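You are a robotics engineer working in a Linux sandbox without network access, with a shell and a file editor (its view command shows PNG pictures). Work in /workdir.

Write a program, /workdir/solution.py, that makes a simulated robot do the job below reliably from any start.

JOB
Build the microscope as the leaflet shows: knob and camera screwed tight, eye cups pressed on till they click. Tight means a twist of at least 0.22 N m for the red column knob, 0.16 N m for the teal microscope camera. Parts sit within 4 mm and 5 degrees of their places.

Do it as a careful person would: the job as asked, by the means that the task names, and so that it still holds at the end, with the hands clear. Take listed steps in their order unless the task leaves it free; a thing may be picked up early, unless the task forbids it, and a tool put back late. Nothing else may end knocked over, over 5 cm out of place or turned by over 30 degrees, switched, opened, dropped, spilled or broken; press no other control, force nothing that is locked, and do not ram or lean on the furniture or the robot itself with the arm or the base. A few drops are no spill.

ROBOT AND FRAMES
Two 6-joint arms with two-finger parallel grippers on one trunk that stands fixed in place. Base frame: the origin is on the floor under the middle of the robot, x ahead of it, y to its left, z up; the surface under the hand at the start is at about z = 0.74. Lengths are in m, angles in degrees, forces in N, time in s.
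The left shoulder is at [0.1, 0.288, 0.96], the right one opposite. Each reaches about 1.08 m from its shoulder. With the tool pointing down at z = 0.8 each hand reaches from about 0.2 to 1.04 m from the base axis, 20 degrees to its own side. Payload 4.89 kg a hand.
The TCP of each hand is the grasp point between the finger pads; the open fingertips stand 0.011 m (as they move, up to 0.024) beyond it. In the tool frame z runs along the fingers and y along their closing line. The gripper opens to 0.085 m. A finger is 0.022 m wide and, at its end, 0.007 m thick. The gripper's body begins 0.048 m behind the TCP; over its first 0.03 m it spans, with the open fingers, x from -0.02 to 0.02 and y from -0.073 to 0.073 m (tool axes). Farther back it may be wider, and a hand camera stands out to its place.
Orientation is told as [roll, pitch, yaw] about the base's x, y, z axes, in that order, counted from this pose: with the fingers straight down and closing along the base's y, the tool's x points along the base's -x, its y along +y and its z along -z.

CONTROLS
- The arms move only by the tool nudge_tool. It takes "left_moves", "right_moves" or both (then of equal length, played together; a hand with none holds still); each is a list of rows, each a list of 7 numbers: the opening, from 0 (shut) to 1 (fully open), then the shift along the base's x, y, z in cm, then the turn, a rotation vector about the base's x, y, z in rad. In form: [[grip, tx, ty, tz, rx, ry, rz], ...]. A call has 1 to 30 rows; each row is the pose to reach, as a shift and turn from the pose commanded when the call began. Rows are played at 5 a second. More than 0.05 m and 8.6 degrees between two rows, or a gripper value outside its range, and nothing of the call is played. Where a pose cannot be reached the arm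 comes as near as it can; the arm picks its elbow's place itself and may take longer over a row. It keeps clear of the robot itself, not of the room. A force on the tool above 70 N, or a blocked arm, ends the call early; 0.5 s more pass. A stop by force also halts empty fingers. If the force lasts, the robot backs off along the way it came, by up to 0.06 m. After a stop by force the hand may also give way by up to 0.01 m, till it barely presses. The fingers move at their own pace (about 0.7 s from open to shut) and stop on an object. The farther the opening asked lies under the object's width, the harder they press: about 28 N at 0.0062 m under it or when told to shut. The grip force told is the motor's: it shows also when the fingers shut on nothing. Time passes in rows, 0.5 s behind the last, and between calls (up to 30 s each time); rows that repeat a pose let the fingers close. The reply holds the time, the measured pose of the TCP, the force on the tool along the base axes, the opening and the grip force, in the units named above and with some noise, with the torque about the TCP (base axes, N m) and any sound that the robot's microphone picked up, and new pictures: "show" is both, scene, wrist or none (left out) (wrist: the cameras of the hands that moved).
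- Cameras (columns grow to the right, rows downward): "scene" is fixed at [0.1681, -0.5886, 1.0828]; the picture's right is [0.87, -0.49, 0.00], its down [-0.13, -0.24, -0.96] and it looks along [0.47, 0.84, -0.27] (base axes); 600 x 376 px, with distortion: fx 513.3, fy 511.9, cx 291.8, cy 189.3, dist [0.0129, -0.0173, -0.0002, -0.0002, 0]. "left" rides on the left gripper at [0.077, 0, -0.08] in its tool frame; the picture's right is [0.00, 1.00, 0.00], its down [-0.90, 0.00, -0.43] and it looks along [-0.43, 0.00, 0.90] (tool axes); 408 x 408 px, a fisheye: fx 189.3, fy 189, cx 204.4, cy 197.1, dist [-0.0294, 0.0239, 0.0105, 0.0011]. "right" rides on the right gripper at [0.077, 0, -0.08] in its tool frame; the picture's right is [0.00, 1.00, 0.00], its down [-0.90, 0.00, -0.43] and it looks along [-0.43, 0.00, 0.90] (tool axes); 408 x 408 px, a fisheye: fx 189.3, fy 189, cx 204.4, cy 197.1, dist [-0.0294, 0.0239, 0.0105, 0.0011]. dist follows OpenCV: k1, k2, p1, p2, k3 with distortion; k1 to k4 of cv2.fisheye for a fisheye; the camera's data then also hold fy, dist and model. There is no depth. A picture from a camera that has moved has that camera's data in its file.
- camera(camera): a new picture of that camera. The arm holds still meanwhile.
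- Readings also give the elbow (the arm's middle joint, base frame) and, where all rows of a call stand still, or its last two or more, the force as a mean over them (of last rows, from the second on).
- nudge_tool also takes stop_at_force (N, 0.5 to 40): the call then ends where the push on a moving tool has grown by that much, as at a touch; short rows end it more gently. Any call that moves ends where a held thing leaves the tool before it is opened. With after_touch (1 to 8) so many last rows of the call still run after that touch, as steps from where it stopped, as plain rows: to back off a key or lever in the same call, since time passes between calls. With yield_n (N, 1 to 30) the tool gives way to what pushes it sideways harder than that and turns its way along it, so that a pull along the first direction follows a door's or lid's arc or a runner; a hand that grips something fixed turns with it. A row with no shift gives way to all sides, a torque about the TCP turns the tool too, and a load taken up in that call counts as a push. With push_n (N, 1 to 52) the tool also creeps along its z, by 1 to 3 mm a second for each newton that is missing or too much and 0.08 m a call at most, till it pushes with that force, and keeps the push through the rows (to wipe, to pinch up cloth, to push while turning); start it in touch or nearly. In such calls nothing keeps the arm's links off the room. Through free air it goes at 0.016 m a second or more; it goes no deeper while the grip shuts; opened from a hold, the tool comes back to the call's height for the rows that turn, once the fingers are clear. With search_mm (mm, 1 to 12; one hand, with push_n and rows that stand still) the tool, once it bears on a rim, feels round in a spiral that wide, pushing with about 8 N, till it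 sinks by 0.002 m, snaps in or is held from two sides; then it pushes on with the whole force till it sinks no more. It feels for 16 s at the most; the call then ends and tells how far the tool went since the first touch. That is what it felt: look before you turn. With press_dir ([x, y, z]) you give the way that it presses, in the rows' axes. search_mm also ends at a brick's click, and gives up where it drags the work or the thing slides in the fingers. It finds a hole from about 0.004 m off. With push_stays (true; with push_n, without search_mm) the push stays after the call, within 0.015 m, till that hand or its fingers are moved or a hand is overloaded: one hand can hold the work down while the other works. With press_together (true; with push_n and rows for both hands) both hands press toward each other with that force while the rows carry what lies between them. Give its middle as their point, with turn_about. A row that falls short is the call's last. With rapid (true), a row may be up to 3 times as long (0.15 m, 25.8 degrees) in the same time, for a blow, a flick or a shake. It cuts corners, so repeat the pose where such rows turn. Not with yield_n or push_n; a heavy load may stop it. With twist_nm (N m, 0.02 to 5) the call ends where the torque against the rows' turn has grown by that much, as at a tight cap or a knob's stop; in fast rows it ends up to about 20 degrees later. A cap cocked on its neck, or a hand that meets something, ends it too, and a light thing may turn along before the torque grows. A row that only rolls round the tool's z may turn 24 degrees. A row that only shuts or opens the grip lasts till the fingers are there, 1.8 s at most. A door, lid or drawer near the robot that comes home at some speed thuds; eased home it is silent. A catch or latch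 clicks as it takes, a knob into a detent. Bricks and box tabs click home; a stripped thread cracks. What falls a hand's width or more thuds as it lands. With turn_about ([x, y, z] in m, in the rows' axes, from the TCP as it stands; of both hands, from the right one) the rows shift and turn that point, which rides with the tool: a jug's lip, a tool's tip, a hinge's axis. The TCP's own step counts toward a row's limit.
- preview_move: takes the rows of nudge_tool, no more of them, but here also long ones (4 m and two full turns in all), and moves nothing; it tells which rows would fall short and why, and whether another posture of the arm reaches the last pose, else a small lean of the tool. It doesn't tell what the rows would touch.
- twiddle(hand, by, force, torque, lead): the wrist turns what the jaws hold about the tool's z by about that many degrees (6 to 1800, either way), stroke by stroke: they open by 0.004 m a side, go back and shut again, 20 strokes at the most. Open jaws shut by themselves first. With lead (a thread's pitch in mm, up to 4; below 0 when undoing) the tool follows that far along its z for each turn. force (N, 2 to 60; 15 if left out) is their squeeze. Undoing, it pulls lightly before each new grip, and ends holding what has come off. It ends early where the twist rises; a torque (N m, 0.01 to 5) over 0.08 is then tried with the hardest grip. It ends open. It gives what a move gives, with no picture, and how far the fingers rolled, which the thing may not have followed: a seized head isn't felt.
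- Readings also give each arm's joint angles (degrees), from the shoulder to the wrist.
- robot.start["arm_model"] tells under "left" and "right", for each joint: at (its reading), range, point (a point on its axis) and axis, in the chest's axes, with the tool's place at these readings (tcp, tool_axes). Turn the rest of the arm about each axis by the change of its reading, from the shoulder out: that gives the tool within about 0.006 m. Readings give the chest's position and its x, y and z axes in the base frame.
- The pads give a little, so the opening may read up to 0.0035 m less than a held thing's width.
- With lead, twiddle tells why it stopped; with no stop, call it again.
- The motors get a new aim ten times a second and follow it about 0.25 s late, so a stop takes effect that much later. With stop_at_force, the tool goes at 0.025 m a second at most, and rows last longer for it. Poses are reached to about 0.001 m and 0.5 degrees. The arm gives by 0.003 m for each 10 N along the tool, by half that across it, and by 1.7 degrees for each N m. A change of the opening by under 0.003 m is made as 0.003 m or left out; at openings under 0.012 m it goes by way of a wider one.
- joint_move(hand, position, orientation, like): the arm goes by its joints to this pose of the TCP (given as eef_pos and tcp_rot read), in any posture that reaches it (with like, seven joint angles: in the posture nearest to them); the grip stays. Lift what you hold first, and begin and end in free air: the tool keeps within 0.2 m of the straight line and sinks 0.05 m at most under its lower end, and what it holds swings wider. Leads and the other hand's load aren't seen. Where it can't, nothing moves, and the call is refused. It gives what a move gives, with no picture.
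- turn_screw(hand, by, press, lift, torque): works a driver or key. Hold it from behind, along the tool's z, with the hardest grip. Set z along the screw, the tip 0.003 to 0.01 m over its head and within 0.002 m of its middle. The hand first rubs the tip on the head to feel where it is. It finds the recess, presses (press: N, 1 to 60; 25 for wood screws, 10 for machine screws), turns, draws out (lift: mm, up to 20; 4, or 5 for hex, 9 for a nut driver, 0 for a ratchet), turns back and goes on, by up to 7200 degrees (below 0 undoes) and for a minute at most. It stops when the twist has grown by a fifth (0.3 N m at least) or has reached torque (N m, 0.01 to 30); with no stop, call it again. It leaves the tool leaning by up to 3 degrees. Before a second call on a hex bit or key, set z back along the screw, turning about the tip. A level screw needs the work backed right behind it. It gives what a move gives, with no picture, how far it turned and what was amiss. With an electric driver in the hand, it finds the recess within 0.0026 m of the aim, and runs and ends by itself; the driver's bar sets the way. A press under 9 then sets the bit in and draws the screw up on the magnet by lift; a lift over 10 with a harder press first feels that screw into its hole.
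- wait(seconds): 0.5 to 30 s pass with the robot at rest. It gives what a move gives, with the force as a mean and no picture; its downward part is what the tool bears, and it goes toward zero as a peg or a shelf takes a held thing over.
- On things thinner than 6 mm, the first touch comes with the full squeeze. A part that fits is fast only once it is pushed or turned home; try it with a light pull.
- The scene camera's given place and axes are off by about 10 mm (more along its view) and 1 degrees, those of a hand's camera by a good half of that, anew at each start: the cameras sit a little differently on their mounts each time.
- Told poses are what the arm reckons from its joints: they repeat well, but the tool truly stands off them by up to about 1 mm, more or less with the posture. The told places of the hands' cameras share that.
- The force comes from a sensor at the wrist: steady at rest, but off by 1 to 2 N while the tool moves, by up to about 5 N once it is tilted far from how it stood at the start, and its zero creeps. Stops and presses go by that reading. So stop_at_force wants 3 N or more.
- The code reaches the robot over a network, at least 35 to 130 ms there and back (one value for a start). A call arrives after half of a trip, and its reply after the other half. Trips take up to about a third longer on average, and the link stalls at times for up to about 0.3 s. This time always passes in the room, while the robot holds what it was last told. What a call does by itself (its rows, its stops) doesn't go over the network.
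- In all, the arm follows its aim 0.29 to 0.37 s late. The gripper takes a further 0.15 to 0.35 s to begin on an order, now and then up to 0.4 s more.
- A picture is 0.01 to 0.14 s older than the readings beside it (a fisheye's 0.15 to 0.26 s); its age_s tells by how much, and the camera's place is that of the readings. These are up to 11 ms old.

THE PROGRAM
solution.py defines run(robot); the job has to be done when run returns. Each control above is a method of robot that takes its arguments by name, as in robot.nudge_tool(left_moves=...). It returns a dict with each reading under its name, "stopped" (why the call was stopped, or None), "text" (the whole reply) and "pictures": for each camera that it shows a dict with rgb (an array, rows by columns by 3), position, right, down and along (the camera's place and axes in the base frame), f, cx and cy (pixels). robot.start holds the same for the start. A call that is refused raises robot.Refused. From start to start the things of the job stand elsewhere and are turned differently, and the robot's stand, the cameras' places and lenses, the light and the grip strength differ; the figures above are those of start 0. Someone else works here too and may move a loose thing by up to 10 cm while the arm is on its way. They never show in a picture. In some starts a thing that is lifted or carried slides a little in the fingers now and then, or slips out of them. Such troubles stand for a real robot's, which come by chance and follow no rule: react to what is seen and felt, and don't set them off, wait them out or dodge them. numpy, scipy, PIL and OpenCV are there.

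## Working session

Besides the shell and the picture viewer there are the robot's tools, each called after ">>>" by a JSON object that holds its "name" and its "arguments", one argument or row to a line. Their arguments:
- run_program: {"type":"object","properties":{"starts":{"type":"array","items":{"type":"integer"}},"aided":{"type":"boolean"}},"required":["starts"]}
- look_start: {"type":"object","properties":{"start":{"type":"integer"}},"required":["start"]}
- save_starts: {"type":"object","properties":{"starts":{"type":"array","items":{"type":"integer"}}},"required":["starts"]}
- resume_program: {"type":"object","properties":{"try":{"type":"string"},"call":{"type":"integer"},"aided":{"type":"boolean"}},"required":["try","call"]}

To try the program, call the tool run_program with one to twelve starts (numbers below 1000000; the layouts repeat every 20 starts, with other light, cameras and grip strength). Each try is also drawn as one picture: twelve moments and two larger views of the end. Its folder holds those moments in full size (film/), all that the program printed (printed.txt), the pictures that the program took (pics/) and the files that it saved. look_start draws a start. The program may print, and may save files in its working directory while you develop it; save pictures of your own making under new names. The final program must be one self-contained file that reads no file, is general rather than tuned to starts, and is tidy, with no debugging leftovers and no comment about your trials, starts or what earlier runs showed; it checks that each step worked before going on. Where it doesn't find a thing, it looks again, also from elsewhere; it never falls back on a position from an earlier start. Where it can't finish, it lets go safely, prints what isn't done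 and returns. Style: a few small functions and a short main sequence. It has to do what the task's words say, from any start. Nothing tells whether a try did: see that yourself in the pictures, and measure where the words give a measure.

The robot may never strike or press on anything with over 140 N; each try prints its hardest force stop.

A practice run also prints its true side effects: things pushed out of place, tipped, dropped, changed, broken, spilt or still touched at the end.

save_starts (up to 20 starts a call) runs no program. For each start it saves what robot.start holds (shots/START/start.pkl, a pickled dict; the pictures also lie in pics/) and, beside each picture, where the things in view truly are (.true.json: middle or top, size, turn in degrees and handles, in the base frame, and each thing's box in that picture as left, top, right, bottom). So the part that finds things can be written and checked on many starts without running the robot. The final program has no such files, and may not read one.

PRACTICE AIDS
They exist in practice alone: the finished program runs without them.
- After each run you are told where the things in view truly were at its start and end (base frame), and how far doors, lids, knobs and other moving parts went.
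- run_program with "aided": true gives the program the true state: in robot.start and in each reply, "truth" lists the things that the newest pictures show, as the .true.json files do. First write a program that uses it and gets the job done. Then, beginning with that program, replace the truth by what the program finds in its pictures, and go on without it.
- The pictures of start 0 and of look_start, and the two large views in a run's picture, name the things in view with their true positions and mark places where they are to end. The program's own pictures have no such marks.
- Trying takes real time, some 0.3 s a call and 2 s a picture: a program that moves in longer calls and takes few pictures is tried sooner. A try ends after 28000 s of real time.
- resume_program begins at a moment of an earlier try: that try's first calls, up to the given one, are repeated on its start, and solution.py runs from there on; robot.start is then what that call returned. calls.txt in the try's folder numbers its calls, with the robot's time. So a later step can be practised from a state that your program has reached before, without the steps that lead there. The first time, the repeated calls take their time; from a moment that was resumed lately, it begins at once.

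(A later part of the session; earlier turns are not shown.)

View /workdir/v/a.png

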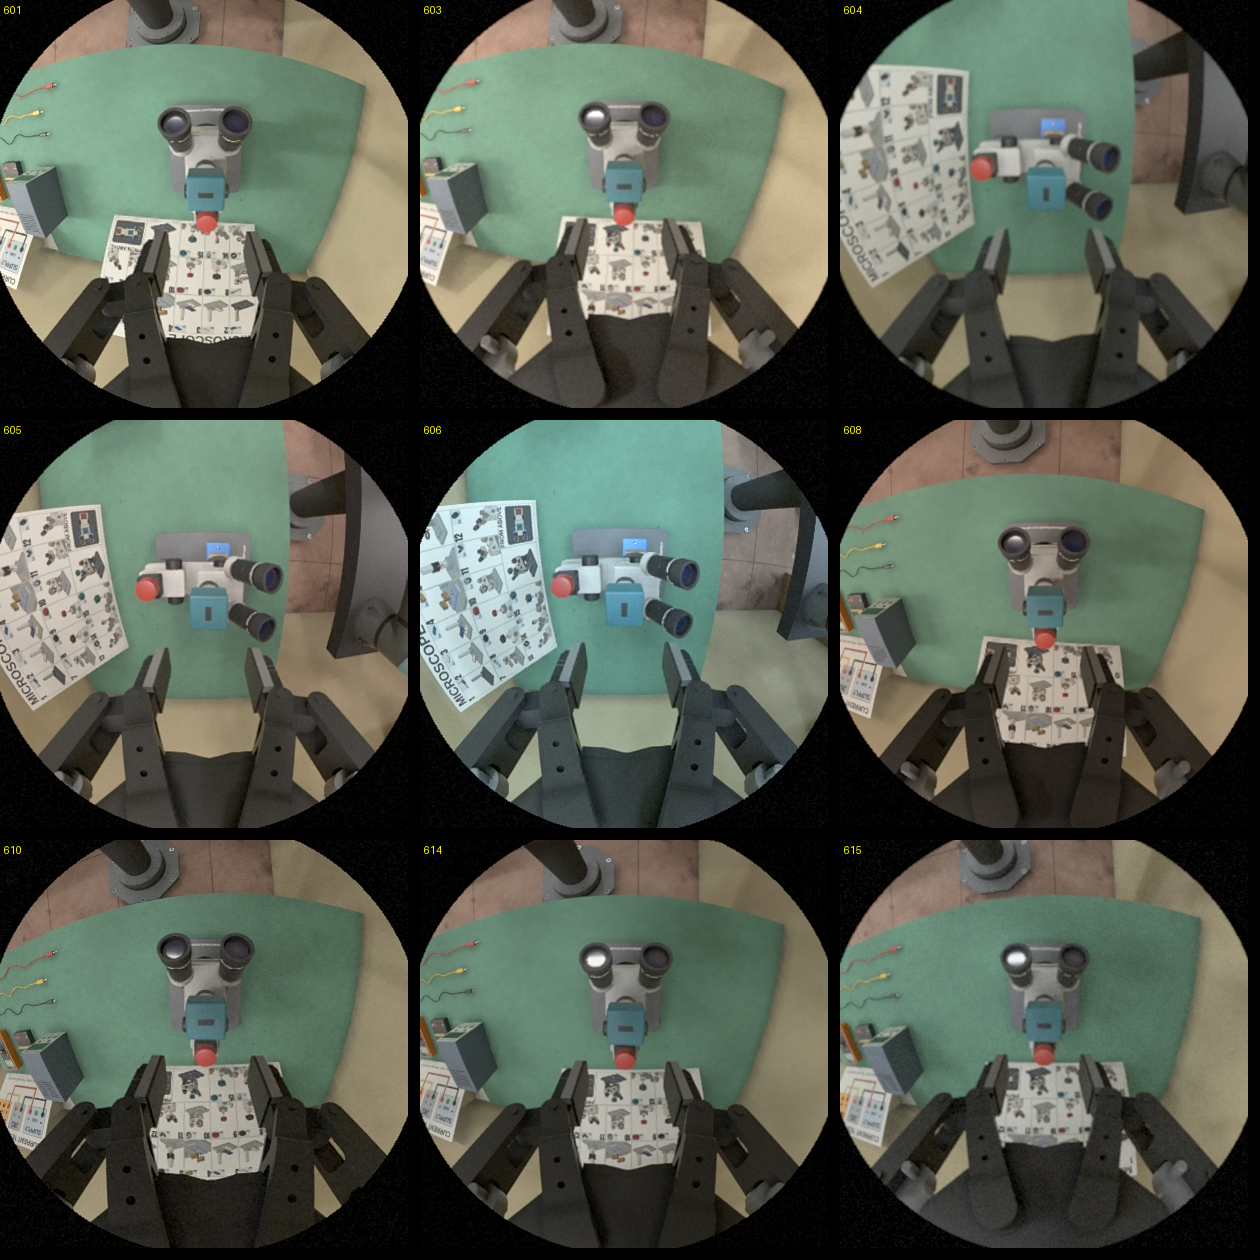

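View /workdir/v/b.png

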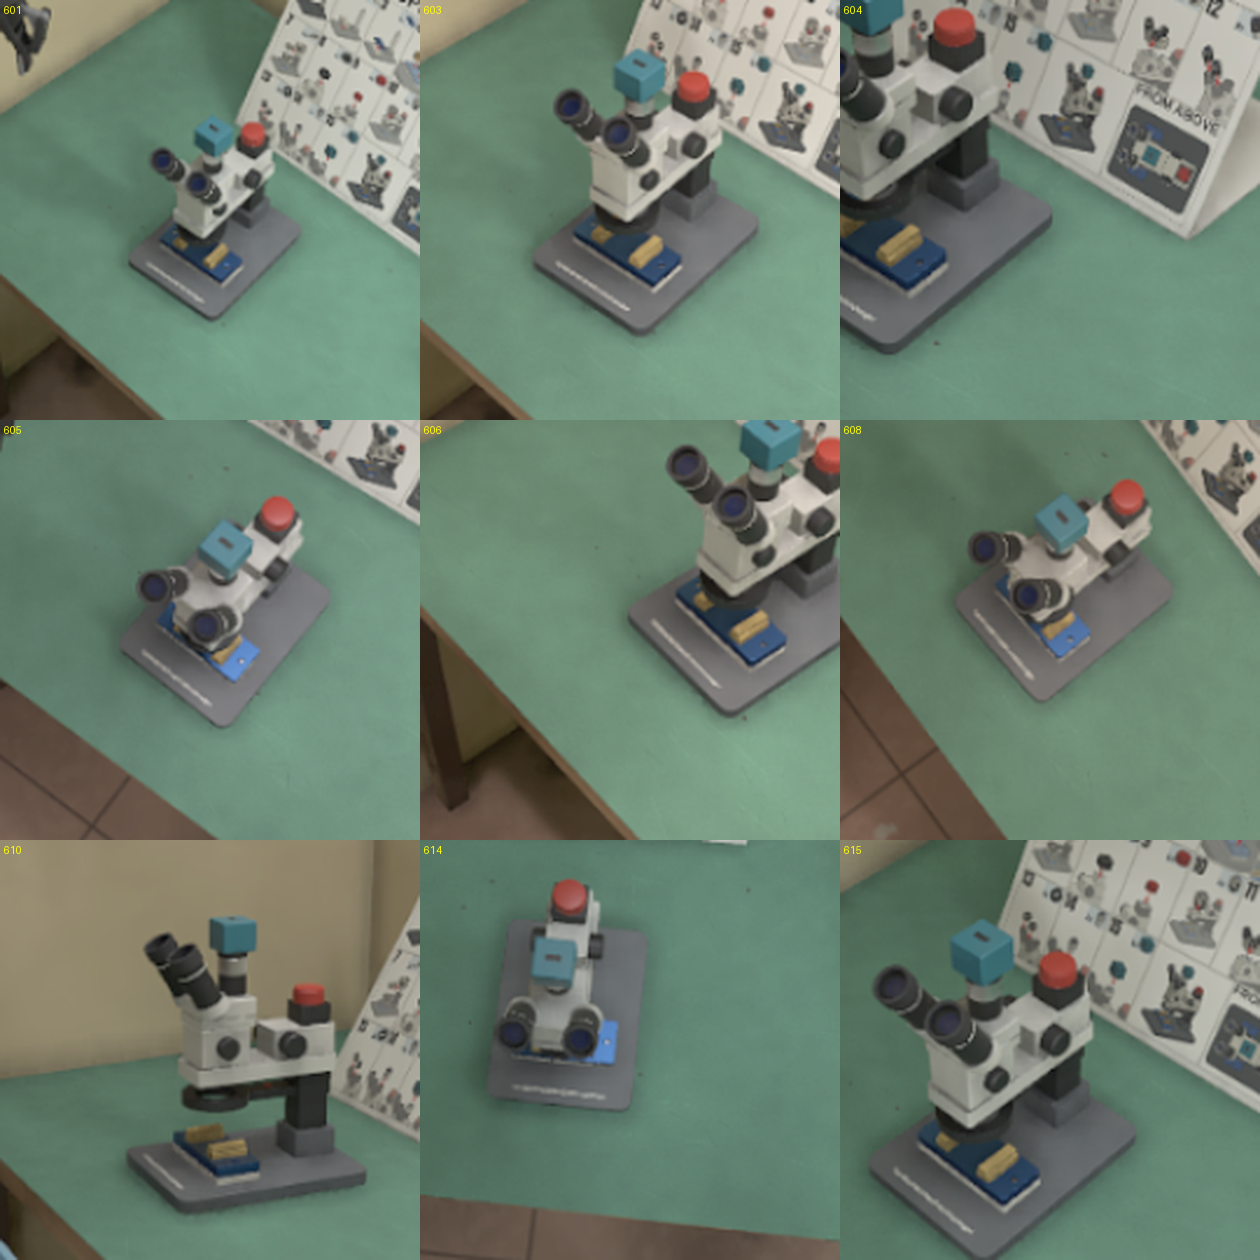

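```bash
cd /workdir && cp solution.py final_039.py && rm -rf /tmp/src_039 && cp -r src /tmp/src_039 && cat src/m2c_find.py && cat mk.py && cat src/dev.py
```

```text
# ---------------------------------------------------------------- finding things by their colours

# The mean and spread of log green, log red/green and log blue/green, all counted from the bench mat's.
COLOURS = {"mat": ((0, 0, 0), (0.6, 0.08, 0.08)), "black": ((-1.2, 0.28, 0.1), (0.5, 0.25, 0.25)),
           "white": ((0.7, 0.4, 0.14), (0.45, 0.1, 0.1)), "grey": ((-0.2, 0.37, 0.22), (0.4, 0.1, 0.08)),
           "blue": ((-0.5, -0.12, 0.62), (0.7, 0.15, 0.18)), "teal": ((0, -0.08, 0.35), (0.5, 0.14, 0.12)),
           "beige": ((0.1, 0.54, -0.3), (0.5, 0.13, 0.13)), "red": ((-0.5, 1.2, 0.1), (0.6, 0.35, 0.2)),
           "glass": ((-0.6, 0.37, 0.5), (0.7, 0.12, 0.22)), "metal": ((0, 0.38, 0.18), (0.9, 0.13, 0.2)),
           "slate": ((0, 0.3, 0.3), (0.5, 0.07, 0.07))}
CELL = 3.0


def greenish(view):
    red, green, blue = view.smooth.transpose(2, 0, 1)
    return (green > 1.25 * red) & (green > 1.05 * blue) & (green > 25) & view.open_area


def likeness(view, grounds):
    """How well each pixel matches each colour and the ground, from 0 to 255; a last channel marks the open area."""
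    logs = np.log(view.smooth) @ np.float32([[0, 1, 0], [1, -1, -1], [0, 0, 1]])
    logs -= np.median(logs[greenish(view)], 0)
    maps = {name: np.exp(-0.5 * (((logs - np.float32(mean)) / np.float32(width)) ** 2).sum(2))
            for name, (mean, width) in COLOURS.items()}
    ground = np.max([maps[name] for name in grounds], 0) ** 3
    return np.uint8(255.4 * np.dstack([*maps.values(), ground, view.open_area]) * view.open_area[..., None])


def grid(xs, ys, z):
    return np.stack(np.meshgrid(xs, ys, [z], indexing="ij"), -1)[:, :, 0]


def find_bench(views):
    """The bench top's frame: at its front left corner, with x into the depth and y to the left."""
    cells = grid(np.arange(-300, 1700, 4.0), np.arange(-1700, 1200, 4.0), TABLE)
    votes, looks = np.zeros((2, *cells.shape[:2]))
    for view in views:
        pixels, weight = view.project(cells), norm(cells - view.pose[:3, 3], axis=2) ** -4
        votes += weight * sample(greenish(view).astype(np.float32), pixels)
        looks += weight * sample(view.open_area.astype(np.float32), pixels)
    mat = cv2.morphologyEx((votes > 0.5 * looks).astype(np.uint8), cv2.MORPH_OPEN, np.ones((5, 5)))
    _, labels, sizes, _ = cv2.connectedComponentsWithStats(cv2.dilate(mat, np.ones((11, 11))))
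    points = cells[(labels == 1 + sizes[1:, 4].argmax()) & (mat > 0)][:, :2]
    _, (depth, length), angle = cv2.minAreaRect(points.astype(np.float32))
    frame = turn("z", (angle + 90 * (depth > length) + 90) % 180 - 90)
    local = points @ frame[:2, :2]
    return frame @ shift(local[:, 0].min(), local[:, 1].max(), TABLE)


# A level surface that parts may lie on: its frame, two corners, and the colours that show round a part there.
Floor = namedtuple("Floor", "pose low high colours")


def mat_of(bench):
    return Floor(bench, np.array([0, -1000]), np.array([620, 0]), ["mat"])


def tops_of(thing):
    """The level faces of a thing that are big enough to bear a part."""
    tops = [(prism, np.add(prism.outline[2:4], 5)) for prism in thing.shape
            if min(prism.outline[2:4]) > 21.9 and prism.top > 1 and slant(thing.pose) < 3]
    return [Floor(thing.pose @ shift(*top.outline[:2], top.top), -half, half, ["mat", top.colour])
            for top, half in tops]


# How well a part matches by its colours and edges together, by its colours alone, and at which pose.
Find = namedtuple("Find", "merit colour pose")


class Chart:
    """What some views say about the colours at each height over a patch of a floor."""

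    def __init__(self, views, floor, place, half):
        self.views, self.floor, self.maps = views, floor, [likeness(view, floor.colours) for view in views]
        middle = apply(inv(floor.pose), place)[:2]
        low = (middle - half).clip(floor.low - 45, floor.high - 50)
        high = (middle + half).clip(floor.low + 50, floor.high + 45)
        self.cells = grid(np.arange(low[0], high[0], CELL), np.arange(low[1], high[1], CELL), 0)
        self.inside = ((self.cells[..., :2] > floor.low) & (self.cells[..., :2] < floor.high)).all(2)
        self.places, self.layers = apply(floor.pose, self.cells), {}
        self.weights = [np.float32((400 / norm(self.places - view.pose[:3, 3], axis=2)) ** 3) for view in views]

    def layer(self, z):
        """For each colour, for "solid" and for the "ground" behind: the log of its chance at this height, in 80ths."""
        if z not in self.layers:
            total = sum(weight[..., None] * sample(maps, view.project(self.places + [0, 0, z]))
                        for view, maps, weight in zip(self.views, self.maps, self.weights))
            *colours, ground = np.moveaxis(total[..., :-1] / (total[..., -1:] + 5), 2, 0)
            ground = np.where(self.inside, np.cbrt(ground), 0.5)
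            chances = dict(zip(COLOURS, colours), ground=ground, solid=1 - ground)
            self.layers[z] = {name: np.pad(np.uint8(80 * np.log(1 + 20 * p)), 100) for name, p in chances.items()}
        return self.layers[z]

    def match(self, probes, yaw):
        """How well the probes match at each place, from 0 to 1."""
        (rows, columns), score = self.cells.shape[:2], 0
        for colour, points in probes.items():
            steps = np.rint(apply(turn("z", yaw), points) / CELL).astype(int) + 100
            total = np.zeros((rows, columns), np.uint16)
            for (i, j, _), z in zip(steps, np.rint(points[:, 2] / 4)):
                total += self.layer(4 * z)[colour][i:i + rows, j:j + columns]
            score += total / np.float32(80 * len(points))
        return np.exp(score / len(probes)) / 20

    def guesses(self, probes, others=(), period=360):
        """Likely poses of a thing that stands on the floor beside the others, with their scores, best first."""
        yaws = np.arange(0, period, min(15, 600 / norm(probes["ground"][:, :2], axis=1).max()))
        scores = np.array([self.match(probes, yaw) for yaw in yaws]) * self.inside
        for other in others:
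            near = norm(self.places - other.pose[:3, 3], axis=2) < other.radius + 10
            filled = [prism._replace(holes=()) for prism in other.shape]
            scores[:, near] *= distance(filled, apply(inv(other.pose), self.places[near] + [0, 0, 12])) > 10
        while True:
            k, i, j = np.unravel_index(scores.argmax(), scores.shape)
            yield scores[k, i, j], self.floor.pose @ shift(*self.cells[i, j]) @ turn("z", yaws[k])
            alike = np.abs((yaws - yaws[k] + period / 2) % period - period / 2) <= 45
            scores[alike[:, None, None] & (norm(self.cells - self.cells[i, j], axis=2) < 25)] = 0

    def find(self, name, others, rest=SAME):
        """The best match for a part that lies in this way."""
        thing, finds = Thing(name, SAME), []
        spreads = FLAT if rest is SAME else (10, 10, 1, 4, 4, 10)
        for colour, place in itertools.islice(self.guesses(probes_of(name, rest), others, period_of(name, rest)), 6):
            if finds and colour < 0.85 * finds[0].colour:
                break
            match = refit(thing, nearest(self.views, place), others, [place @ rest], spreads, (4, 2.5, 1.5))
            finds.append(Find(colour * credit(match), colour, thing.pose))
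        return max(finds, key=lambda find: find.merit)


def nearest(views, pose):
    return sorted(views, key=lambda view: norm(view.pose[:3, 3] - pose[:3, 3]))[:7]


def credit(match):
    return match.share * match.count / (match.count + 8)


def jiggle(name, find, views, others):
    """Fit a part that may be propped up anyhow, from many starts that are each tipped about some point of it."""
    thing, rng = Thing(name, find.pose), np.random.default_rng(0)
    for rise, angle in (5, 15), (3, 15), (0, 6), (0, 1):
        pivots = [shift(*point) for point in rng.choice(apply(thing.pose, thing.points), 22)]
        starts = [pivot @ motion(rng.normal([0, 0, rise, 0, 0, 0], [3, 3, 4] + [angle] * 3)) @ inv(pivot) @ thing.pose
                  for pivot in pivots]
        match = refit(thing, nearest(views, find.pose), others, [thing.pose, *starts], ANYHOW, (4, 2.5, 1.5))
    return Find(find.colour * credit(match) / 1.2, find.colour, thing.pose)


def turnover(name):
    """The move that turns a part of one prism upside down where it stands."""
    return shift(z=SHAPES[name][0].top) @ turn("x", 180)


def turn_by_hole(view, thing):
    """The knob's faces differ by its threaded hole alone: turn its pose over if a view shows the other face."""
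    x, y, z = apply(inv(thing.pose), view.pose[:3, 3])
    if thing.name != "knob" or abs(z) < 0.7 * np.hypot(x, y) or norm([x, y, z]) > 380:
        return False
    pixels = view.project(apply(thing.pose, grid(np.arange(-9, 10), np.arange(-9, 10), 16.5 * (z > 0))))
    reds, in_view = sample(view.smooth, pixels)[..., 0], sample(view.open_area.astype(np.float32), pixels).min() > 0
    log("hole", z, np.percentile(reds, 3) / np.median(reds), in_view)  #D
    wrong = in_view and (np.percentile(reds, 3) < 0.7 * np.median(reds)) == (z > 0)
    if wrong:
        thing.pose = thing.pose @ turnover(thing.name)
    return wrong


FOLDS = {"heat pad": 2, "board holder": 2, "jaw": 2, "zoom body": 2, "long spacer": 4, "short spacer": 4, "camera": 4,
         "knob": 24, "eyepiece": 24, "eye cup": 24, "adapter": 24}


def period_of(name, rest):
    """The turn on the bench after which a part looks the same again."""
    return 360 // FOLDS.get(name, 1) if abs(rest[2, 2]) > 0.99 else 360


def twins(name, pose):
    """The poses in which a part looks just as in this one."""
    return [pose @ turn("z", yaw) for yaw in range(0, 360, period_of(name, SAME))]


@functools.cache
def rests(name):
    """The ways in which a part can lie on the bench, the upright one first."""
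    points = rim_points(SHAPES[name], 2)
    cloud = np.random.default_rng(0).uniform(points.min(0), points.max(0), (20000, 3))
    middle = cloud[distance(SHAPES[name], cloud) < 0].mean(0)
    rocks = np.array([(turn("z", yaw) @ turn("x", 10))[:3, 2] for yaw in range(0, 360, 30)])
    found, same = [SAME], [turn("x", 180)] * (len(SHAPES[name]) == 1)
    for face in sorted(ConvexHull(points - middle).equations.round(3).tolist(), key=lambda face: -face[3]):
        rest = motion(np.r_[0, 0, 0, Rotation.align_vectors([0, 0, -1], face[:3])[0].as_rotvec(degrees=True)])
        steady = (apply(rest, points - middle) @ rocks.T).min(0).max() < face[3] + 0.04
        if steady and all(twin[2, :3] @ rest[2, :3] < 0.96 for known in found + same for twin in twins(name, known)):
            found.append(shift(z=-face[3]) @ rest @ shift(*-middle))
    return found


def probes_of(name, rest):
    """Points on a lying part's upper faces by colour, points in it, and points round it where the ground shows."""
    rng, faces, solid = np.random.default_rng(0), {}, []

    def gap(points):
        return distance(SHAPES[name], apply(inv(rest), points))

    for prism in (prism for prism in SHAPES[name] if min(prism.outline[2:4]) > 4.5):
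        x, y, a, b, _ = prism.outline
        inner = rng.uniform([x - a, y - b, prism.bottom], [x + a, y + b, prism.top], (600, 3))
        inner = inner[distance([prism._replace(bottom=-999, top=999, at=SAME)], inner) < -1]
        ring = rim(prism.outline, 0.5)[0]
        skin = [at_height(inner[:, :2], prism.top), at_height(inner[:, :2], prism.bottom)]
        if prism.top > prism.bottom + 4:
            skin.append(np.c_[ring, rng.uniform(prism.bottom + 1, prism.top - 1, len(ring))])
        skin = apply(rest @ prism.at, rng.permutation(np.vstack(skin)))
        top = skin[(gap(skin + [0, 0, 0.5]) > 0.4) & (gap(skin + [0, 0, 9]) > 4)][:30]
        if len(top) and prism.at is SAME:
            faces.setdefault(prism.colour, []).append(top)
        solid.append(top if prism.colour in ("metal", "glass") else apply(rest @ prism.at, inner[:30]))
    corners = apply(rest, rim_points(SHAPES[name], 8))
    low, high = corners.min(0) - 12, corners.max(0) + 12
    points = rng.uniform([low[0], low[1], -20], [high[0], high[1], min(high[2], 70)], (8000, 3)).clip([-999, -999, 0])
    beneath = np.min([gap(points * [1, 1, 0] + [0, 0, z]) for z in (1, 20, 35, 50)], 0)
    faces.update(solid=solid, ground=[points[(np.abs(gap(points) - 10) < 4) & (beneath > 6 - 0.3 * points[:, 2])]])
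    return {colour: rng.permutation(np.vstack(found))[:90 if colour == "ground" else 45]
            for colour, found in faces.items()}


def front_probes(name):
    """Probes for a big thing whose far side is out of sight: its rim, and the mat before it."""
    prism = SHAPES[name][0]
    ring, normals = rim(prism.outline, 12)
    return {prism.colour: at_height(ring - 5 * normals, prism.top)[ring[:, 1] < 90],
            "ground": at_height(ring + 7 * normals, 0)[ring[:, 1] < -55]}
"""python mk.py [last|final] [rundir:call ...] [main=file]"""
import sys,base64,re,os
M=sorted(f[:-3] for f in os.listdir('/workdir/src') if re.match(r'm\d.*\.py$',f))
M.sort(key=lambda m:m.split('_')[0])
src=''.join(open(f'/workdir/src/{m}.py').read() for m in M)
a=[x for x in sys.argv[1:] if '=' not in x];kw=dict(x.split('=') for x in sys.argv[1:] if '=' in x)
clean=''.join(l for l in src.splitlines(True) if not l.rstrip().endswith('#D'))
open('/workdir/sol.py','w').write(clean)
if a and a[0]=='final':
    open('/workdir/solution.py','w').write(clean);sys.exit()
last=int(a[0]) if a else 17
res=[]
for x in a[1:]:
    run,call=x.split(':')
    t=[float(l.split()[1]) for l in open(f'/workdir/runs/{run}/log.txt') if l.split()[:1]==[call] and 'CHECKPOINT' in l][0]
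    res.append((t,int(call),base64.b64encode(open(f'/workdir/runs/{run}/state_{call}.pkl','rb').read())))
open('/workdir/solution.py','w').write(src+open('/workdir/src/dev.py').read()+f'LAST={last}\nRESUME={res!r}\n'+open(f"/workdir/src/{kw.get('main','d_main')}.py").read())


import pickle, time, traceback, base64, os
_LOG = open("log.txt", "w")
_SNAPS = []
class Counting:
    def __init__(self, robot, n=0):
        self._r, self.n, self.start, self.Refused, self.last = robot, n, robot.start, robot.Refused, robot.start
    def __getattr__(self, k):
        f = getattr(self._r, k)
        def call(**a):
            self.n += 1
            r = f(**a)
            if "time" in r: self.last = r
            for l in r.get("text", "").splitlines():
                if l.startswith("heard"): log("SOUND", l)
            return r
        return call
_R = None
def fmt(a):
    if isinstance(a, np.ndarray):
        if a.shape == (4, 4): a = difference(SAME, a)
        return "[" + " ".join(f"{v:.2f}" for v in a.ravel()) + "]"
    return f"{a:.2f}" if isinstance(a, (float, np.floating)) else str(a)
def log(*a):
    print(f"{_R.n:4d} {_R.last.get('time', 0):6.1f}", *map(fmt, a), file=_LOG, flush=True)
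def feel(arm):
    return np.r_[arm.read("ft_force"), arm.read("torque")]
def heard(arm):
    L = [l for l in arm.reply["text"].splitlines() if not l.startswith(("left_", "right_", "chest", "time", "left joints", "right joints"))]
    return " | ".join(l[:110] for l in L).replace("the force on the tool changed by as much as was asked; the commanded pose now ","F")
def state(world):
    T = world.things
    return dict(bench=world.bench, room=[(t.name, t.pose, [tuple(p) for p in t.shape]) for t in world.room],
                things=[(t.name, t.pose) for t in T], built=[T.index(t) for t in world.built],
                usual=[t.usual for t in T], missing=[i for i, t in enumerate(T) if t.missing], grasps=[(a.grasp and tuple(a.grasp), a.source) for a in world.arms],
                builder=world.arms.index(world.builder),
                arms=[(a.mount, a.opening, T.index(a.load) if a.load else None, a.hold) for a in world.arms])
def restore(robot, s):
    w = World.__new__(World)
    w.confirmed, w.tried = set(), []
    w.robot, w.arms, w.views, w.bench = robot, [Arm(robot, "left"), Arm(robot, "right")], [], s["bench"]
    w.room = [Thing(n, p, [Prism(*q) for q in sh]) for n, p, sh in s["room"]]
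    w.things = [Thing(n, p) for n, p in s["things"]]
    for t, u in zip(w.things, s.get("usual", ())): t.usual = u
    for i in s.get("missing", ()): w.things[i].missing = True
    for a, (g, source) in zip(w.arms, s.get("grasps", ())): a.grasp, a.source = g and Grasp(*g[:5]), source
    w.built, w.builder = [w.things[i] for i in s["built"]], w.arms[s["builder"]]
    for a, t in zip(w.arms, s["arms"]):
        a.mount, a.opening, load, a.hold = t[0], *t[-3:]
        a.load = None if load is None else w.things[load]
    w.arms[0].snaps = sum(t.name == "eye cup" for t in w.built)
    for a in w.arms: a.berth = max([a.pose_of([z * a.side, 270, 440, 0, 0, 0]) for z in range(30, -70, -10)], key=lambda p: min(25, w.gap(a.body(p, 85))))
    return w
def snap(world, view, tag):
    _SNAPS.append(dict(tag=tag, n=_R.n, picture=view.lens, hand=view.arm.name, tool=view.tool, width=view.width,
                       state=state(world), truth=_R.last.get("truth")))
def checkpoint(world, tag):
    pickle.dump(state(world), open(f"state_{_R.n}.pkl", "wb"))
    log("CHECKPOINT", tag)
def dev_run(robot, body, resume=None):
    global _R
    resume = min(resume, key=lambda r: abs(r[0] - robot.start["time"]))[1:] if resume and robot.start["time"] > 0 else None
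    _R = Counting(robot, resume[0] if resume else 0)
    world = restore(_R, pickle.loads(base64.b64decode(resume[1]))) if resume else None
    try:
        body(_R, world)
    except Exception:
        log(traceback.format_exc())
        print(traceback.format_exc()[-500:])
    pickle.dump(_SNAPS, open("snaps.pkl", "wb"))
    print("calls", _R.n, "cpu", round(time.process_time()), "MB", __import__("resource").getrusage(0).ru_maxrss // 1024)
```

```bash
cd /workdir && cat src/m5_plan.py && cat src/m3_arm.py
```

```text
# ---------------------------------------------------------------- choosing grasps

TILTS = (0, 10, -10, 20, -20, 30, -30, 40, -40, 50, -50)
BACK, ROUGH, LIFT = 85, 10, shift(z=40)

# Where the pads go (x, y and their lowest z), the turns of the closing line from y, the width, a handicap, the hand's
# tilts, how much wider it opens, and the frame of all that. A rough grip only serves to move a part on the bench.
Grip = namedtuple("Grip", "x y low yaws width cost tilts ajar frame", defaults=(0, TILTS, 12, SAME))
GRIPS = {
    "heat pad": [Grip(x, 0, 1.5, [0], 50, abs(x) / 20) for x in (0, -20, 20)],
    "board holder": [Grip(0, 0, 2, [0], 50), Grip(0, 0, 4, [90], 39.3, 4, ajar=6)],
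    "jaw": [Grip(0, 0, 14, [90], 16), Grip(0, 0, 14.5, [0], 40, 0.5), Grip(0, 0, 14.5, [0], 40, 6, ajar=5),
            Grip(0, 0, 2, [0], 40, ROUGH, ())],
    "long spacer": [Grip(0, 0, 20, [0], 36)],
    "short spacer": [Grip(0, 0, 5, [0], 36)],
    "ring light": [Grip(0, y, 1.5, [90, 270], 28.2, abs(y - 18) / 10) for y in (10, 18, 26)]
    + [Grip(0, 63, 8, [90, 270], 40, 3), Grip(0, 63, 11.5, [0, 180], 40, 4), Grip(0, 63, 17, [0, 180], 40, ROUGH, ())]
    + [Grip(0, 4.5, low, [0, 180], 9, ROUGH, (), frame=turn("x", 90)) for low in (-10, -30)]
    + [Grip(0, 13.9, -69, [0, 180], 27.8, ROUGH, (), frame=turn("x", 90))],
    "focus arm": [Grip(0, 56, 26, [90, 270], 44), Grip(0, 26, 22, [90, 270], 72.6, 1),
                  Grip(0, 45, 24, [0, 180], 73.8, 4)],
    "knob": [Grip(0, 0, 3, [0], 33.6)],
    "zoom body": [Grip(0, 0, 50, [0], 56), Grip(0, 0, 44, [90], 69.5, 1)],
    "head": [Grip(0, 22, 7, [90, 270], 56), Grip(0, 23.3, 32, range(0, 360, 30), 30, 3),
             Grip(0, 23.3, 32, range(15, 360, 30), 30, 8, ajar=5), Grip(0, 7.2, 4, [0, 180], 64, ROUGH, ())],
    "eyepiece": [Grip(0, 0, 23, [0], 30)],
    "eye cup": [Grip(0, 0, 4, [0], 33.8)],
    "adapter": [Grip(0, 0, 23, [0], 30.3)],
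    "camera": [Grip(0, 0, 23, [0], 37.8)],
}
Grasp = namedtuple("Grasp", "cost tool tilt width ajar")
Hold = namedtuple("Hold", "cost arm grasp pose")
Plan = namedtuple("Plan", "cost arm grasp part source target ferry")
NO_PLAN = Plan(np.inf, *[None] * 6)


def cheapest(*options):
    return min(options, key=lambda option: option[0])


@functools.cache
def grasps(name, fallen):
    """The tool's poses in a part's frame. A fallen part may be taken from any side."""
    found = []
    for grip in GRIPS[name]:
        tip, ajar = tip_length(grip.width), min(85, grip.width + grip.ajar)
        for tilt, yaw in itertools.product(grip.tilts, grip.yaws):
            height = grip.low + 11 * abs(np.sin(np.radians(tilt))) + 6 * np.cos(np.radians(tilt))
            tool = shift(grip.x, grip.y, height) @ turn("z", yaw) @ turn("y", tilt) @ DOWN @ shift(z=6 - tip)
            found.append(Grasp(grip.cost + abs(tilt) / 10, tool, tilt, grip.width, ajar))
        for tilt, yaw, depth in itertools.product(range(-165, 181, 15) if fallen else (), grip.yaws, (7, 0)):
            tool = shift(grip.x, grip.y, grip.low + 6) @ turn("z", yaw) @ turn("y", tilt) @ DOWN @ shift(z=depth - tip)
            found.append(Grasp(ROUGH + grip.cost % ROUGH + 2 * (depth == 0), grip.frame @ tool, tilt, grip.width, ajar))
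    if fallen and len(SHAPES[name]) == 1:
        found += [grasp._replace(cost=ROUGH + 1, tool=turnover(name) @ grasp.tool)
                  for grasp in found if grasp.cost < ROUGH]
    hands = [np.vstack([hand_at(grasp.tool @ shift(z=-z), grasp.ajar) for z in (0, 15, 35, 60)]
                       + [hand_at(grasp.tool, grasp.width + 7)]) for grasp in found]
    gaps = [(distance(SHAPES[name], hand[:, :3]) - hand[:, 3]).min() for hand in hands]
    return [grasp for grasp, gap in zip(found, gaps) if gap > 1.5]


def strain(arm, pose, grasp, lift):
    """How awkward it is to hold a part at a pose, lift it and draw back from it; infinite if out of reach."""
    tool = pose @ grasp.tool
    lean = 180 - slant(tool)
    postures = np.array([arm.posture(each) for each in (tool, lift @ tool, tool @ shift(z=-BACK))]) if lean < 82 else []
    if lean >= 82 or not all(map(arm.reaches, postures)):
        return np.inf
    stretch, roll = np.hypot(*postures[:, 1:3].T).max(), np.abs(postures[:, 5]).max()
    return max(0, stretch - 780) / 15 + (roll / 150) ** 2 + (grasp.cost >= ROUGH) * (lean / 40) ** 2


def tightness(world, arm, part, pose, grasp, lift):
    """How tight it is for the hand to come, grip and lift there; infinite if it would touch something."""
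    tool, back = pose @ grasp.tool, pose @ grasp.tool @ shift(z=-BACK)
    if world.gap(hand_at(tool, grasp.ajar), [part], 1) < 0.8:
        return np.inf
    balls = np.vstack([arm.body(tool @ shift(z=-z), grasp.ajar) for z in (0, 15, 35, 60, BACK)]
                      + [arm.body(shift(*k * lift[:3, 3]) @ tool, grasp.width) for k in np.linspace(0, 1, 4)])
    if world.gap(balls, [part], 1) < 0.8:
        return np.inf
    balls[balls[:, 3] < 8, :3] += 8 * lift[:3, 3] / norm(lift[:3, 3])
    if world.gap(balls, [part], 3) < 2.5 or world.crowding(arm, [lift @ tool, back], world.other(arm).berth) < 35:
        return np.inf
    balls[balls[:, 3] > 45, 3] += 6
    tries = sum(other is arm and norm(difference(tool, tried)) < 15 for other, tried in world.tried)
    return (10 - world.gap(balls, [part], 10)) ** 2 / 20 + 2 * tries * (tries - 1)


def stance(world, arm, part, pose, grasp, lift):
    """The cost and the pose of the turn of a symmetric part that suits the arm best."""
    best, options = (np.inf, None), [(strain(arm, twin, grasp, lift), twin) for twin in twins(part.name, pose)]
    for cost, twin in sorted(options, key=lambda option: option[0]):
        if cost < best[0] - 0.1:
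            best = cheapest(best, (cost + askew(twin, grasp) + tightness(world, arm, part, twin, grasp, lift), twin))
    return best


def askew(pose, grasp):
    """A handicap for fingers that would not close level on a fallen part."""
    return (slant(pose) > 45) * 20 * (pose @ grasp.tool)[2, 1] ** 2


def holds(world, part, pose, lift):
    """The ways for either arm to hold a part at a pose, best first."""
    found = []
    for arm, grasp in itertools.product(world.arms, grasps(part.name, slant(pose) > 45)):
        cost, twin = stance(world, arm, part, pose, grasp, lift)
        found.append(Hold(cost + grasp.cost + 2 * (arm is not world.builder), arm, grasp, twin))
    return sorted((hold for hold in found if hold.cost < np.inf), key=lambda hold: hold.cost)


def best_at(world, part, options, pose, limit=np.inf):
    """The best of some holds that serves at a pose on the bench too: the cost of both, the hold and that pose."""
    best = limit, None, None
    for hold in options:
        if hold.cost < best[0]:
            cost, twin = stance(world, hold.arm, part, pose, hold.grasp, LIFT)
            best = cheapest(best, (hold.cost + cost, hold, twin))
    return best


def free_spots(world, part, rest):
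    """Poses on the bench with room round them for the part to lie that way, the roomiest first."""
    spots = []
    for x, y in itertools.product(range(70, 400, 30), range(-780, -100, 30)):
        for yaw in range(0, period_of(part.name, rest), 45):
            pose = world.bench @ shift(x, y) @ turn("z", yaw) @ rest
            points = apply(pose, part.points[::3])
            gap = world.gap(at_height(points, 0), [part, world.room[0]], 60)
            if gap > 18 and apply(inv(world.bench), points)[:, 0].min() > 25:
                spots.append((norm(pose[:3, 3] - part.pose[:3, 3]) / 100 - min(gap, 30) - gap / 15, pose))
    return [pose for _, pose in sorted(spots, key=lambda spot: spot[0])]


def plan_ferry(world, part, pickings, fittings, best):
    """A way to stand a part up on a spot from where it can be fitted, if that is better than the best plan so far."""
    for count, spot in enumerate(free_spots(world, part, SAME) if pickings else ()):
        if best.cost < pickings[0].cost + fittings[0].cost + 2 + count / 25:
            break
        onward = best_at(world, part, fittings, spot, best.cost - pickings[0].cost - 2)[0] + 2
        if onward == np.inf:
            continue
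        cost, picking, target = best_at(world, part, pickings, spot, best.cost - onward)
        if picking:
            best = Plan(cost + onward, picking.arm, picking.grasp, part, picking.pose, target, True)
    return best


def plan_turnover(world, part, pickings):
    """A way to lay a fallen part on its side, such that it can be stood up from there."""
    sides = [rest for rest in rests(part.name) if abs(rest[2, 2]) < 0.5]
    spots = [free_spots(world, part, rest)[:60] for rest in sides]
    for spot in itertools.chain(*zip(*spots)):
        cost, picking, target = best_at(world, part, pickings, spot)
        raisings = holds(world, part, spot, LIFT) if picking else []
        stands = [shift(*spot[:2, 3], TABLE) @ turn("z", yaw) for yaw in (0, 90, 180, 270)]
        if any(best_at(world, part, raisings, stand)[1] for stand in stands):
            return Plan(cost + 100, picking.arm, picking.grasp, part, picking.pose, target, True)
    return NO_PLAN


def plan_more_room(world, part, pickings):
    """A way to move a fallen part, as it lies, to where it can be taken in more ways."""
    lying, most, best = shift(*-part.pose[:3, 3]) @ part.pose, len(pickings), NO_PLAN
    for spot in free_spots(world, part, shift(z=-apply(lying, part.points)[:, 2].min()) @ lying)[:200:10]:
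        cost, picking, target = best_at(world, part, pickings, spot)
        if picking and (ways := len(holds(world, part, spot, LIFT))) > most:
            most, best = ways, Plan(cost + 200, picking.arm, picking.grasp, part, picking.pose, target, True)
    return best


def make_plan(world, part, seat, lift, upright):
    """The best way to bring a part to its seat, or else to a spot from where that can be done."""
    fittings = [hold for hold in holds(world, part, seat, shift(*lift * seat[:3, 2]))
                if hold.grasp.cost < ROUGH and not (upright and hold.grasp.tilt)]
    cost, fitting, source = best_at(world, part, fittings, part.pose)
    best = Plan(cost, fitting.arm, fitting.grasp, part, source, fitting.pose, False) if fitting else NO_PLAN
    if fittings and cost > fittings[0].cost + 3:
        pickings = holds(world, part, part.pose, LIFT)
        best = plan_ferry(world, part, pickings, fittings, best)
        for planner in plan_turnover, plan_more_room:
            if pickings and not best.arm and slant(part.pose) > 45:
                best = planner(world, part, pickings)
    return best


def plan_clearing(world, part, seat, lift, upright):
    """A way to move aside a neighbour that keeps the hand from a part."""
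    middle, loose = apply(part.pose, part.points.mean(0)), set(world.things[2:]) - {part, *world.built}
    for other in sorted(loose, key=lambda other: norm(other.pose[:3, 3] - middle))[:4]:
        pose, other.pose = other.pose, SAME
        helps = make_plan(world, part, seat, lift, upright).arm
        other.pose = pose
        pickings = holds(world, other, pose, LIFT) if helps else []
        spots = free_spots(world, other, SAME) if pickings else []
        for spot in (spot for spot in spots if norm(spot[:3, 3] - middle) > 200):
            cost, picking, target = best_at(world, other, pickings, spot)
            if picking:
                return Plan(cost, picking.arm, picking.grasp, other, picking.pose, target, True)
    return NO_PLAN


def burden(world, arm, part, pose, grasp):
    cost = strain(arm, pose, grasp, LIFT)
    return cost + tightness(world, arm, part, pose, grasp, LIFT) if cost < np.inf else cost


def hooks(world, part):
    """The ways for either arm to set a corner of its shut fingertips into a pin hole of a flat part, best first."""
    found, plate = [], part.shape[0]
    holes = [shift(x, y, plate.top) for x, y, radius, *_ in plate.holes if radius < 4]
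    yaws, tilts, signs = range(0, 360, 6), (40, 45, 50), (1, -1)
    for arm, hole, yaw, tilt, a, b in itertools.product(world.arms, holes, yaws, tilts, signs, signs):
        corner = turn("z", np.degrees(np.arctan2(-b, a))) @ shift(11 * a, 7 * b, -tip_length(0))
        grasp = Grasp(0, hole @ turn("z", yaw) @ turn("y", tilt) @ DOWN @ corner, tilt, 0, 0)
        found.append(Hold(burden(world, arm, part, part.pose, grasp), arm, grasp, part.pose))
    return sorted((hold for hold in found if hold.cost < np.inf), key=lambda hold: hold.cost)


def plan_hooking(world, part, *_):
    """A way to draw a flat part that no hand can grip nearer."""
    points, ways = apply(part.pose, part.points), []
    for length, angle in itertools.product((50, 75, 100), range(120, 250, 15)):
        way = length * turn("z", angle)[:3, 0]
        if min(world.gap(at_height(points + k * way, 0), [part, world.room[0]]) for k in (0.3, 0.6, 1)) > 12:
            ways.append(way)
    for way, hook in itertools.product(sorted(ways, key=lambda way: way[0]), hooks(world, part)[:30]):
        poses = [shift(*k * way - [0, 0, 3]) @ part.pose for k in np.linspace(1, 0, 6)]
        if all(burden(world, hook.arm, part, pose, hook.grasp) < hook.cost + 3 for pose in poses):
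            return Plan(hook.cost, hook.arm, hook.grasp, part, part.pose, shift(*way) @ part.pose, True)
    return NO_PLAN


# ---------------------------------------------------------------- the arms

LOST = "left the tool"

# Points round the lid of a wrist motor.
CAP = at_height(rim(disc(72), 19)[0], 39)


def tip_length(opening):
    """How far the fingertips stand beyond the TCP."""
    return np.sqrt(57.5 ** 2 - (opening / 2 - 5.5) ** 2) - 33


def balls(start, end, radius, count):
    shares = np.arange(count)[:, None] / max(1, count - 1)
    return np.append(start, radius) + shares * np.append(np.subtract(end, start), 0)


@functools.lru_cache(200)
def hand_balls(opening):
    """Balls (x, y, z, radius) that fill the gripper and its camera, in the tool frame."""
    y, tip = opening / 2, tip_length(opening)
    half = [balls((-8, y + 3.5, tip - 3.5), (8, y + 3.5, tip - 3.5), 3.5, 4),
            balls((20, 0, -95), (20, 8, -95), 15, 1), balls((0, 22, -90), (0, 22, -115), 20, 2)]
    for x in (-1, 1):
        half += [balls((5 * x, y + 7, tip - 12), (5 * x, y + 7, tip - 40), 7, 5),
                 balls((9 * x, y + 24, tip - 45), (9 * x, 58, -75), 11, 4),
                 balls((9 * x, y + 9, tip - 46), (9 * x, 14, -70), 9, 4),
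                 balls((9 * x, 8, -59), (9 * x, 44, -84), 11, 3)]
    half += [balls((-44, 8, -94), (-44, 8, -108), 13, 2)]
    middle = [balls((45, 0, -102), (85, 0, -98), 20, 4), balls((0, 0, -120), (0, 0, -150), 39, 2)]
    return np.vstack(half + [np.vstack(half) * [1, -1, 1, 1]] + middle)


def hand_at(pose, opening):
    hand = hand_balls(opening)
    return np.column_stack([apply(pose, hand[:, :3]), hand[:, 3]])


class Arm:
    """One arm with its camera. Its posture is (azimuth, reach, height, pitch, swing, roll)."""

    def __init__(self, robot, name):
        self.robot, self.name, self.reply = robot, name, robot.start
        self.side = 1 if name == "left" else -1
        self.shoulder = np.array([60.0, 420 * self.side, 960])
        self.mount, self.opening, self.snaps = np.zeros(6), 85.0, 0
        self.load = self.hold = self.grasp = self.source = self.berth = None

    def read(self, key):
        return np.array(self.reply[f"{self.name}_{key}"])

    @property
    def pose(self):
        pose = shift(*1000 * self.read("eef_pos"))
        pose[:3, :3] = Rotation.from_euler("xyz", self.read("tcp_rot"), degrees=True).as_matrix()
        return pose @ DOWN

    @property
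    def width(self):
        return 1000 * self.read("gripper_width")

    def posture(self, pose):
        x, y, z = pose[:3, 3] - 242 * pose[:3, 2] - self.shoulder
        ahead = np.sqrt(max(x * x + y * y - 134 ** 2, 1))
        azimuth = np.degrees(np.arctan2(y, x) + self.side * np.arctan2(134, ahead))
        m = turn("z", -azimuth) @ pose @ DOWN
        pitch, swing, roll = np.arctan2(m[0, 2], m[2, 2]), -np.arcsin(m[1, 2]), np.arctan2(m[1, 0], m[1, 1])
        return np.r_[azimuth, ahead - 100 * np.cos(pitch), z + 100 * np.sin(pitch), np.degrees([pitch, swing, roll])]

    def links(self, posture):
        """The poses of the shoulder, the wrist's first joint, its middle and the tool."""
        azimuth, reach, height, pitch, swing, roll = posture
        shoulder = shift(*self.shoulder) @ turn("z", azimuth)
        wrist = shoulder @ shift(reach, 0, height) @ turn("y", pitch)
        middle = wrist @ shift(100, -134 * self.side) @ turn("x", swing)
        return shoulder, wrist, middle, middle @ turn("z", roll) @ DOWN @ shift(z=242)

    def pose_of(self, posture):
        return self.links(posture)[-1]

    @staticmethod
    def reaches(posture):
        _, reach, height, pitch, swing, roll = posture
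        return (190 < np.hypot(reach, height) < 808 and reach > 110 and -95 < pitch < 50
                and abs(swing) < 65 and abs(roll) < 168)

    def arm_balls(self, posture):
        shoulder, wrist, middle, _ = self.links(posture)
        span = np.hypot(*posture[1:3])
        rise = np.arctan2(posture[2], posture[1]) + np.arccos(min(1, (425 ** 2 + span ** 2 - 392 ** 2) / (850 * span)))
        elbow, inward = 425 * np.array([np.cos(rise), 0, np.sin(rise)]), np.array([0, -self.side, 0])
        forearm_end = elbow + 1.04 * ([posture[1], 0, posture[2]] - elbow)
        return np.vstack([balls(*apply(shoulder, np.array([138 * inward, elbow + 138 * inward])), 66, 8),
                          balls(*apply(shoulder, np.array([elbow, forearm_end])), 54, 11),
                          balls(*apply(wrist, np.outer([-5, 134], inward)), 54, 6),
                          balls(*apply(middle, np.array([[-114, 0, 0], [-50, 0, 0]])), 52, 3),
                          balls(*apply(middle, np.array([[0, 0, 26], [0, 0, -60]])), 49, 4),
                          at_height(apply(wrist @ turn("x", -90 * self.side), CAP), 20)])

    def body(self, pose, opening):
        """Balls that fill the arm and its hand at a pose."""
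        return np.vstack([self.arm_balls(self.posture(pose)), hand_at(pose, opening)])

    def look(self):
        return View(self, self.robot.camera(camera=self.name)["pictures"][self.name])

    def has_load(self):
        """Whether the fingers' opening and a picture both show the load in the hand."""
        if self.width < self.grasp.width - 5:
            return False
        load = Thing(self.load.name, self.pose @ self.hold)
        log("has load", locate(Thing(load.name, load.pose), [self.look()], [], (2, 1, 3, 0, 0, 0), (4, 2.5, 1.5), self.pose))  #D
        return locate(load, [self.look()], [], (2, 1, 3, 0, 0, 0), (4, 2.5, 1.5), self.pose).share > 0.35

    def send(self, steps, **options):
        """Play shifts and turns from the present pose; tell why the arm stopped, if it did."""
        rows = [[self.opening / 85, *(step[:3] / 10), *np.radians(step[3:])] for step in steps]
        self.reply = self.robot.nudge_tool(**{f"{self.name}_moves": np.array(rows).tolist()}, **options)
        self.snaps += "snap" in self.reply["text"]
        if self.reply["stopped"] and not options: log("STOPPED", heard(self), self.width)  #D
        if "thud" in self.reply["text"] or "crack" in self.reply["text"] or "leant" in self.reply["text"]: log("HEARD", heard(self), self.posture(self.pose))  #D
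        if self.load and (self.width < 2 or LOST in self.reply["text"]) and not self.has_load():
            part, self.load = self.load, None
            part.pose, part.missing = self.pose @ self.hold, True
            part.pose[2, 3] = TABLE
            raise Trouble(f"the {part.name} slipped out of the hand")
        return self.reply["stopped"]

    def play(self, poses, **options):
        """Go through poses that lie a row apart, till something stops the arm. A light grip may seem lost, and hold."""
        while poses:
            stopped = self.send([difference(self.pose, pose) for pose in poses[:30]], **options)
            if stopped and LOST not in self.reply["text"]:
                return stopped
            ways = [norm(difference(self.pose, pose) * [1, 1, 1, 6, 6, 6]) for pose in poses[:30]]
            poses = poses[np.argmin(ways) if stopped else 30:]
        return None

    def sweep(self, postures):
        """Poses a row apart along a line through postures."""
        poses = [self.pose_of(postures[0])]
        for start, end in zip(postures, postures[1:]):
            fine = [self.pose_of(posture) for posture in np.linspace(start, end, 7)]
            steps = np.array([difference(a, b) for a, b in zip(fine, fine[1:])])
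            count = int(6 * max(norm(steps[:, :3], axis=1).max() / 42, norm(steps[:, 3:], axis=1).max() / 7.5)) + 1
            poses += [self.pose_of(posture) for posture in np.linspace(start, end, count + 1)[1:]]
        return poses[1:]
```

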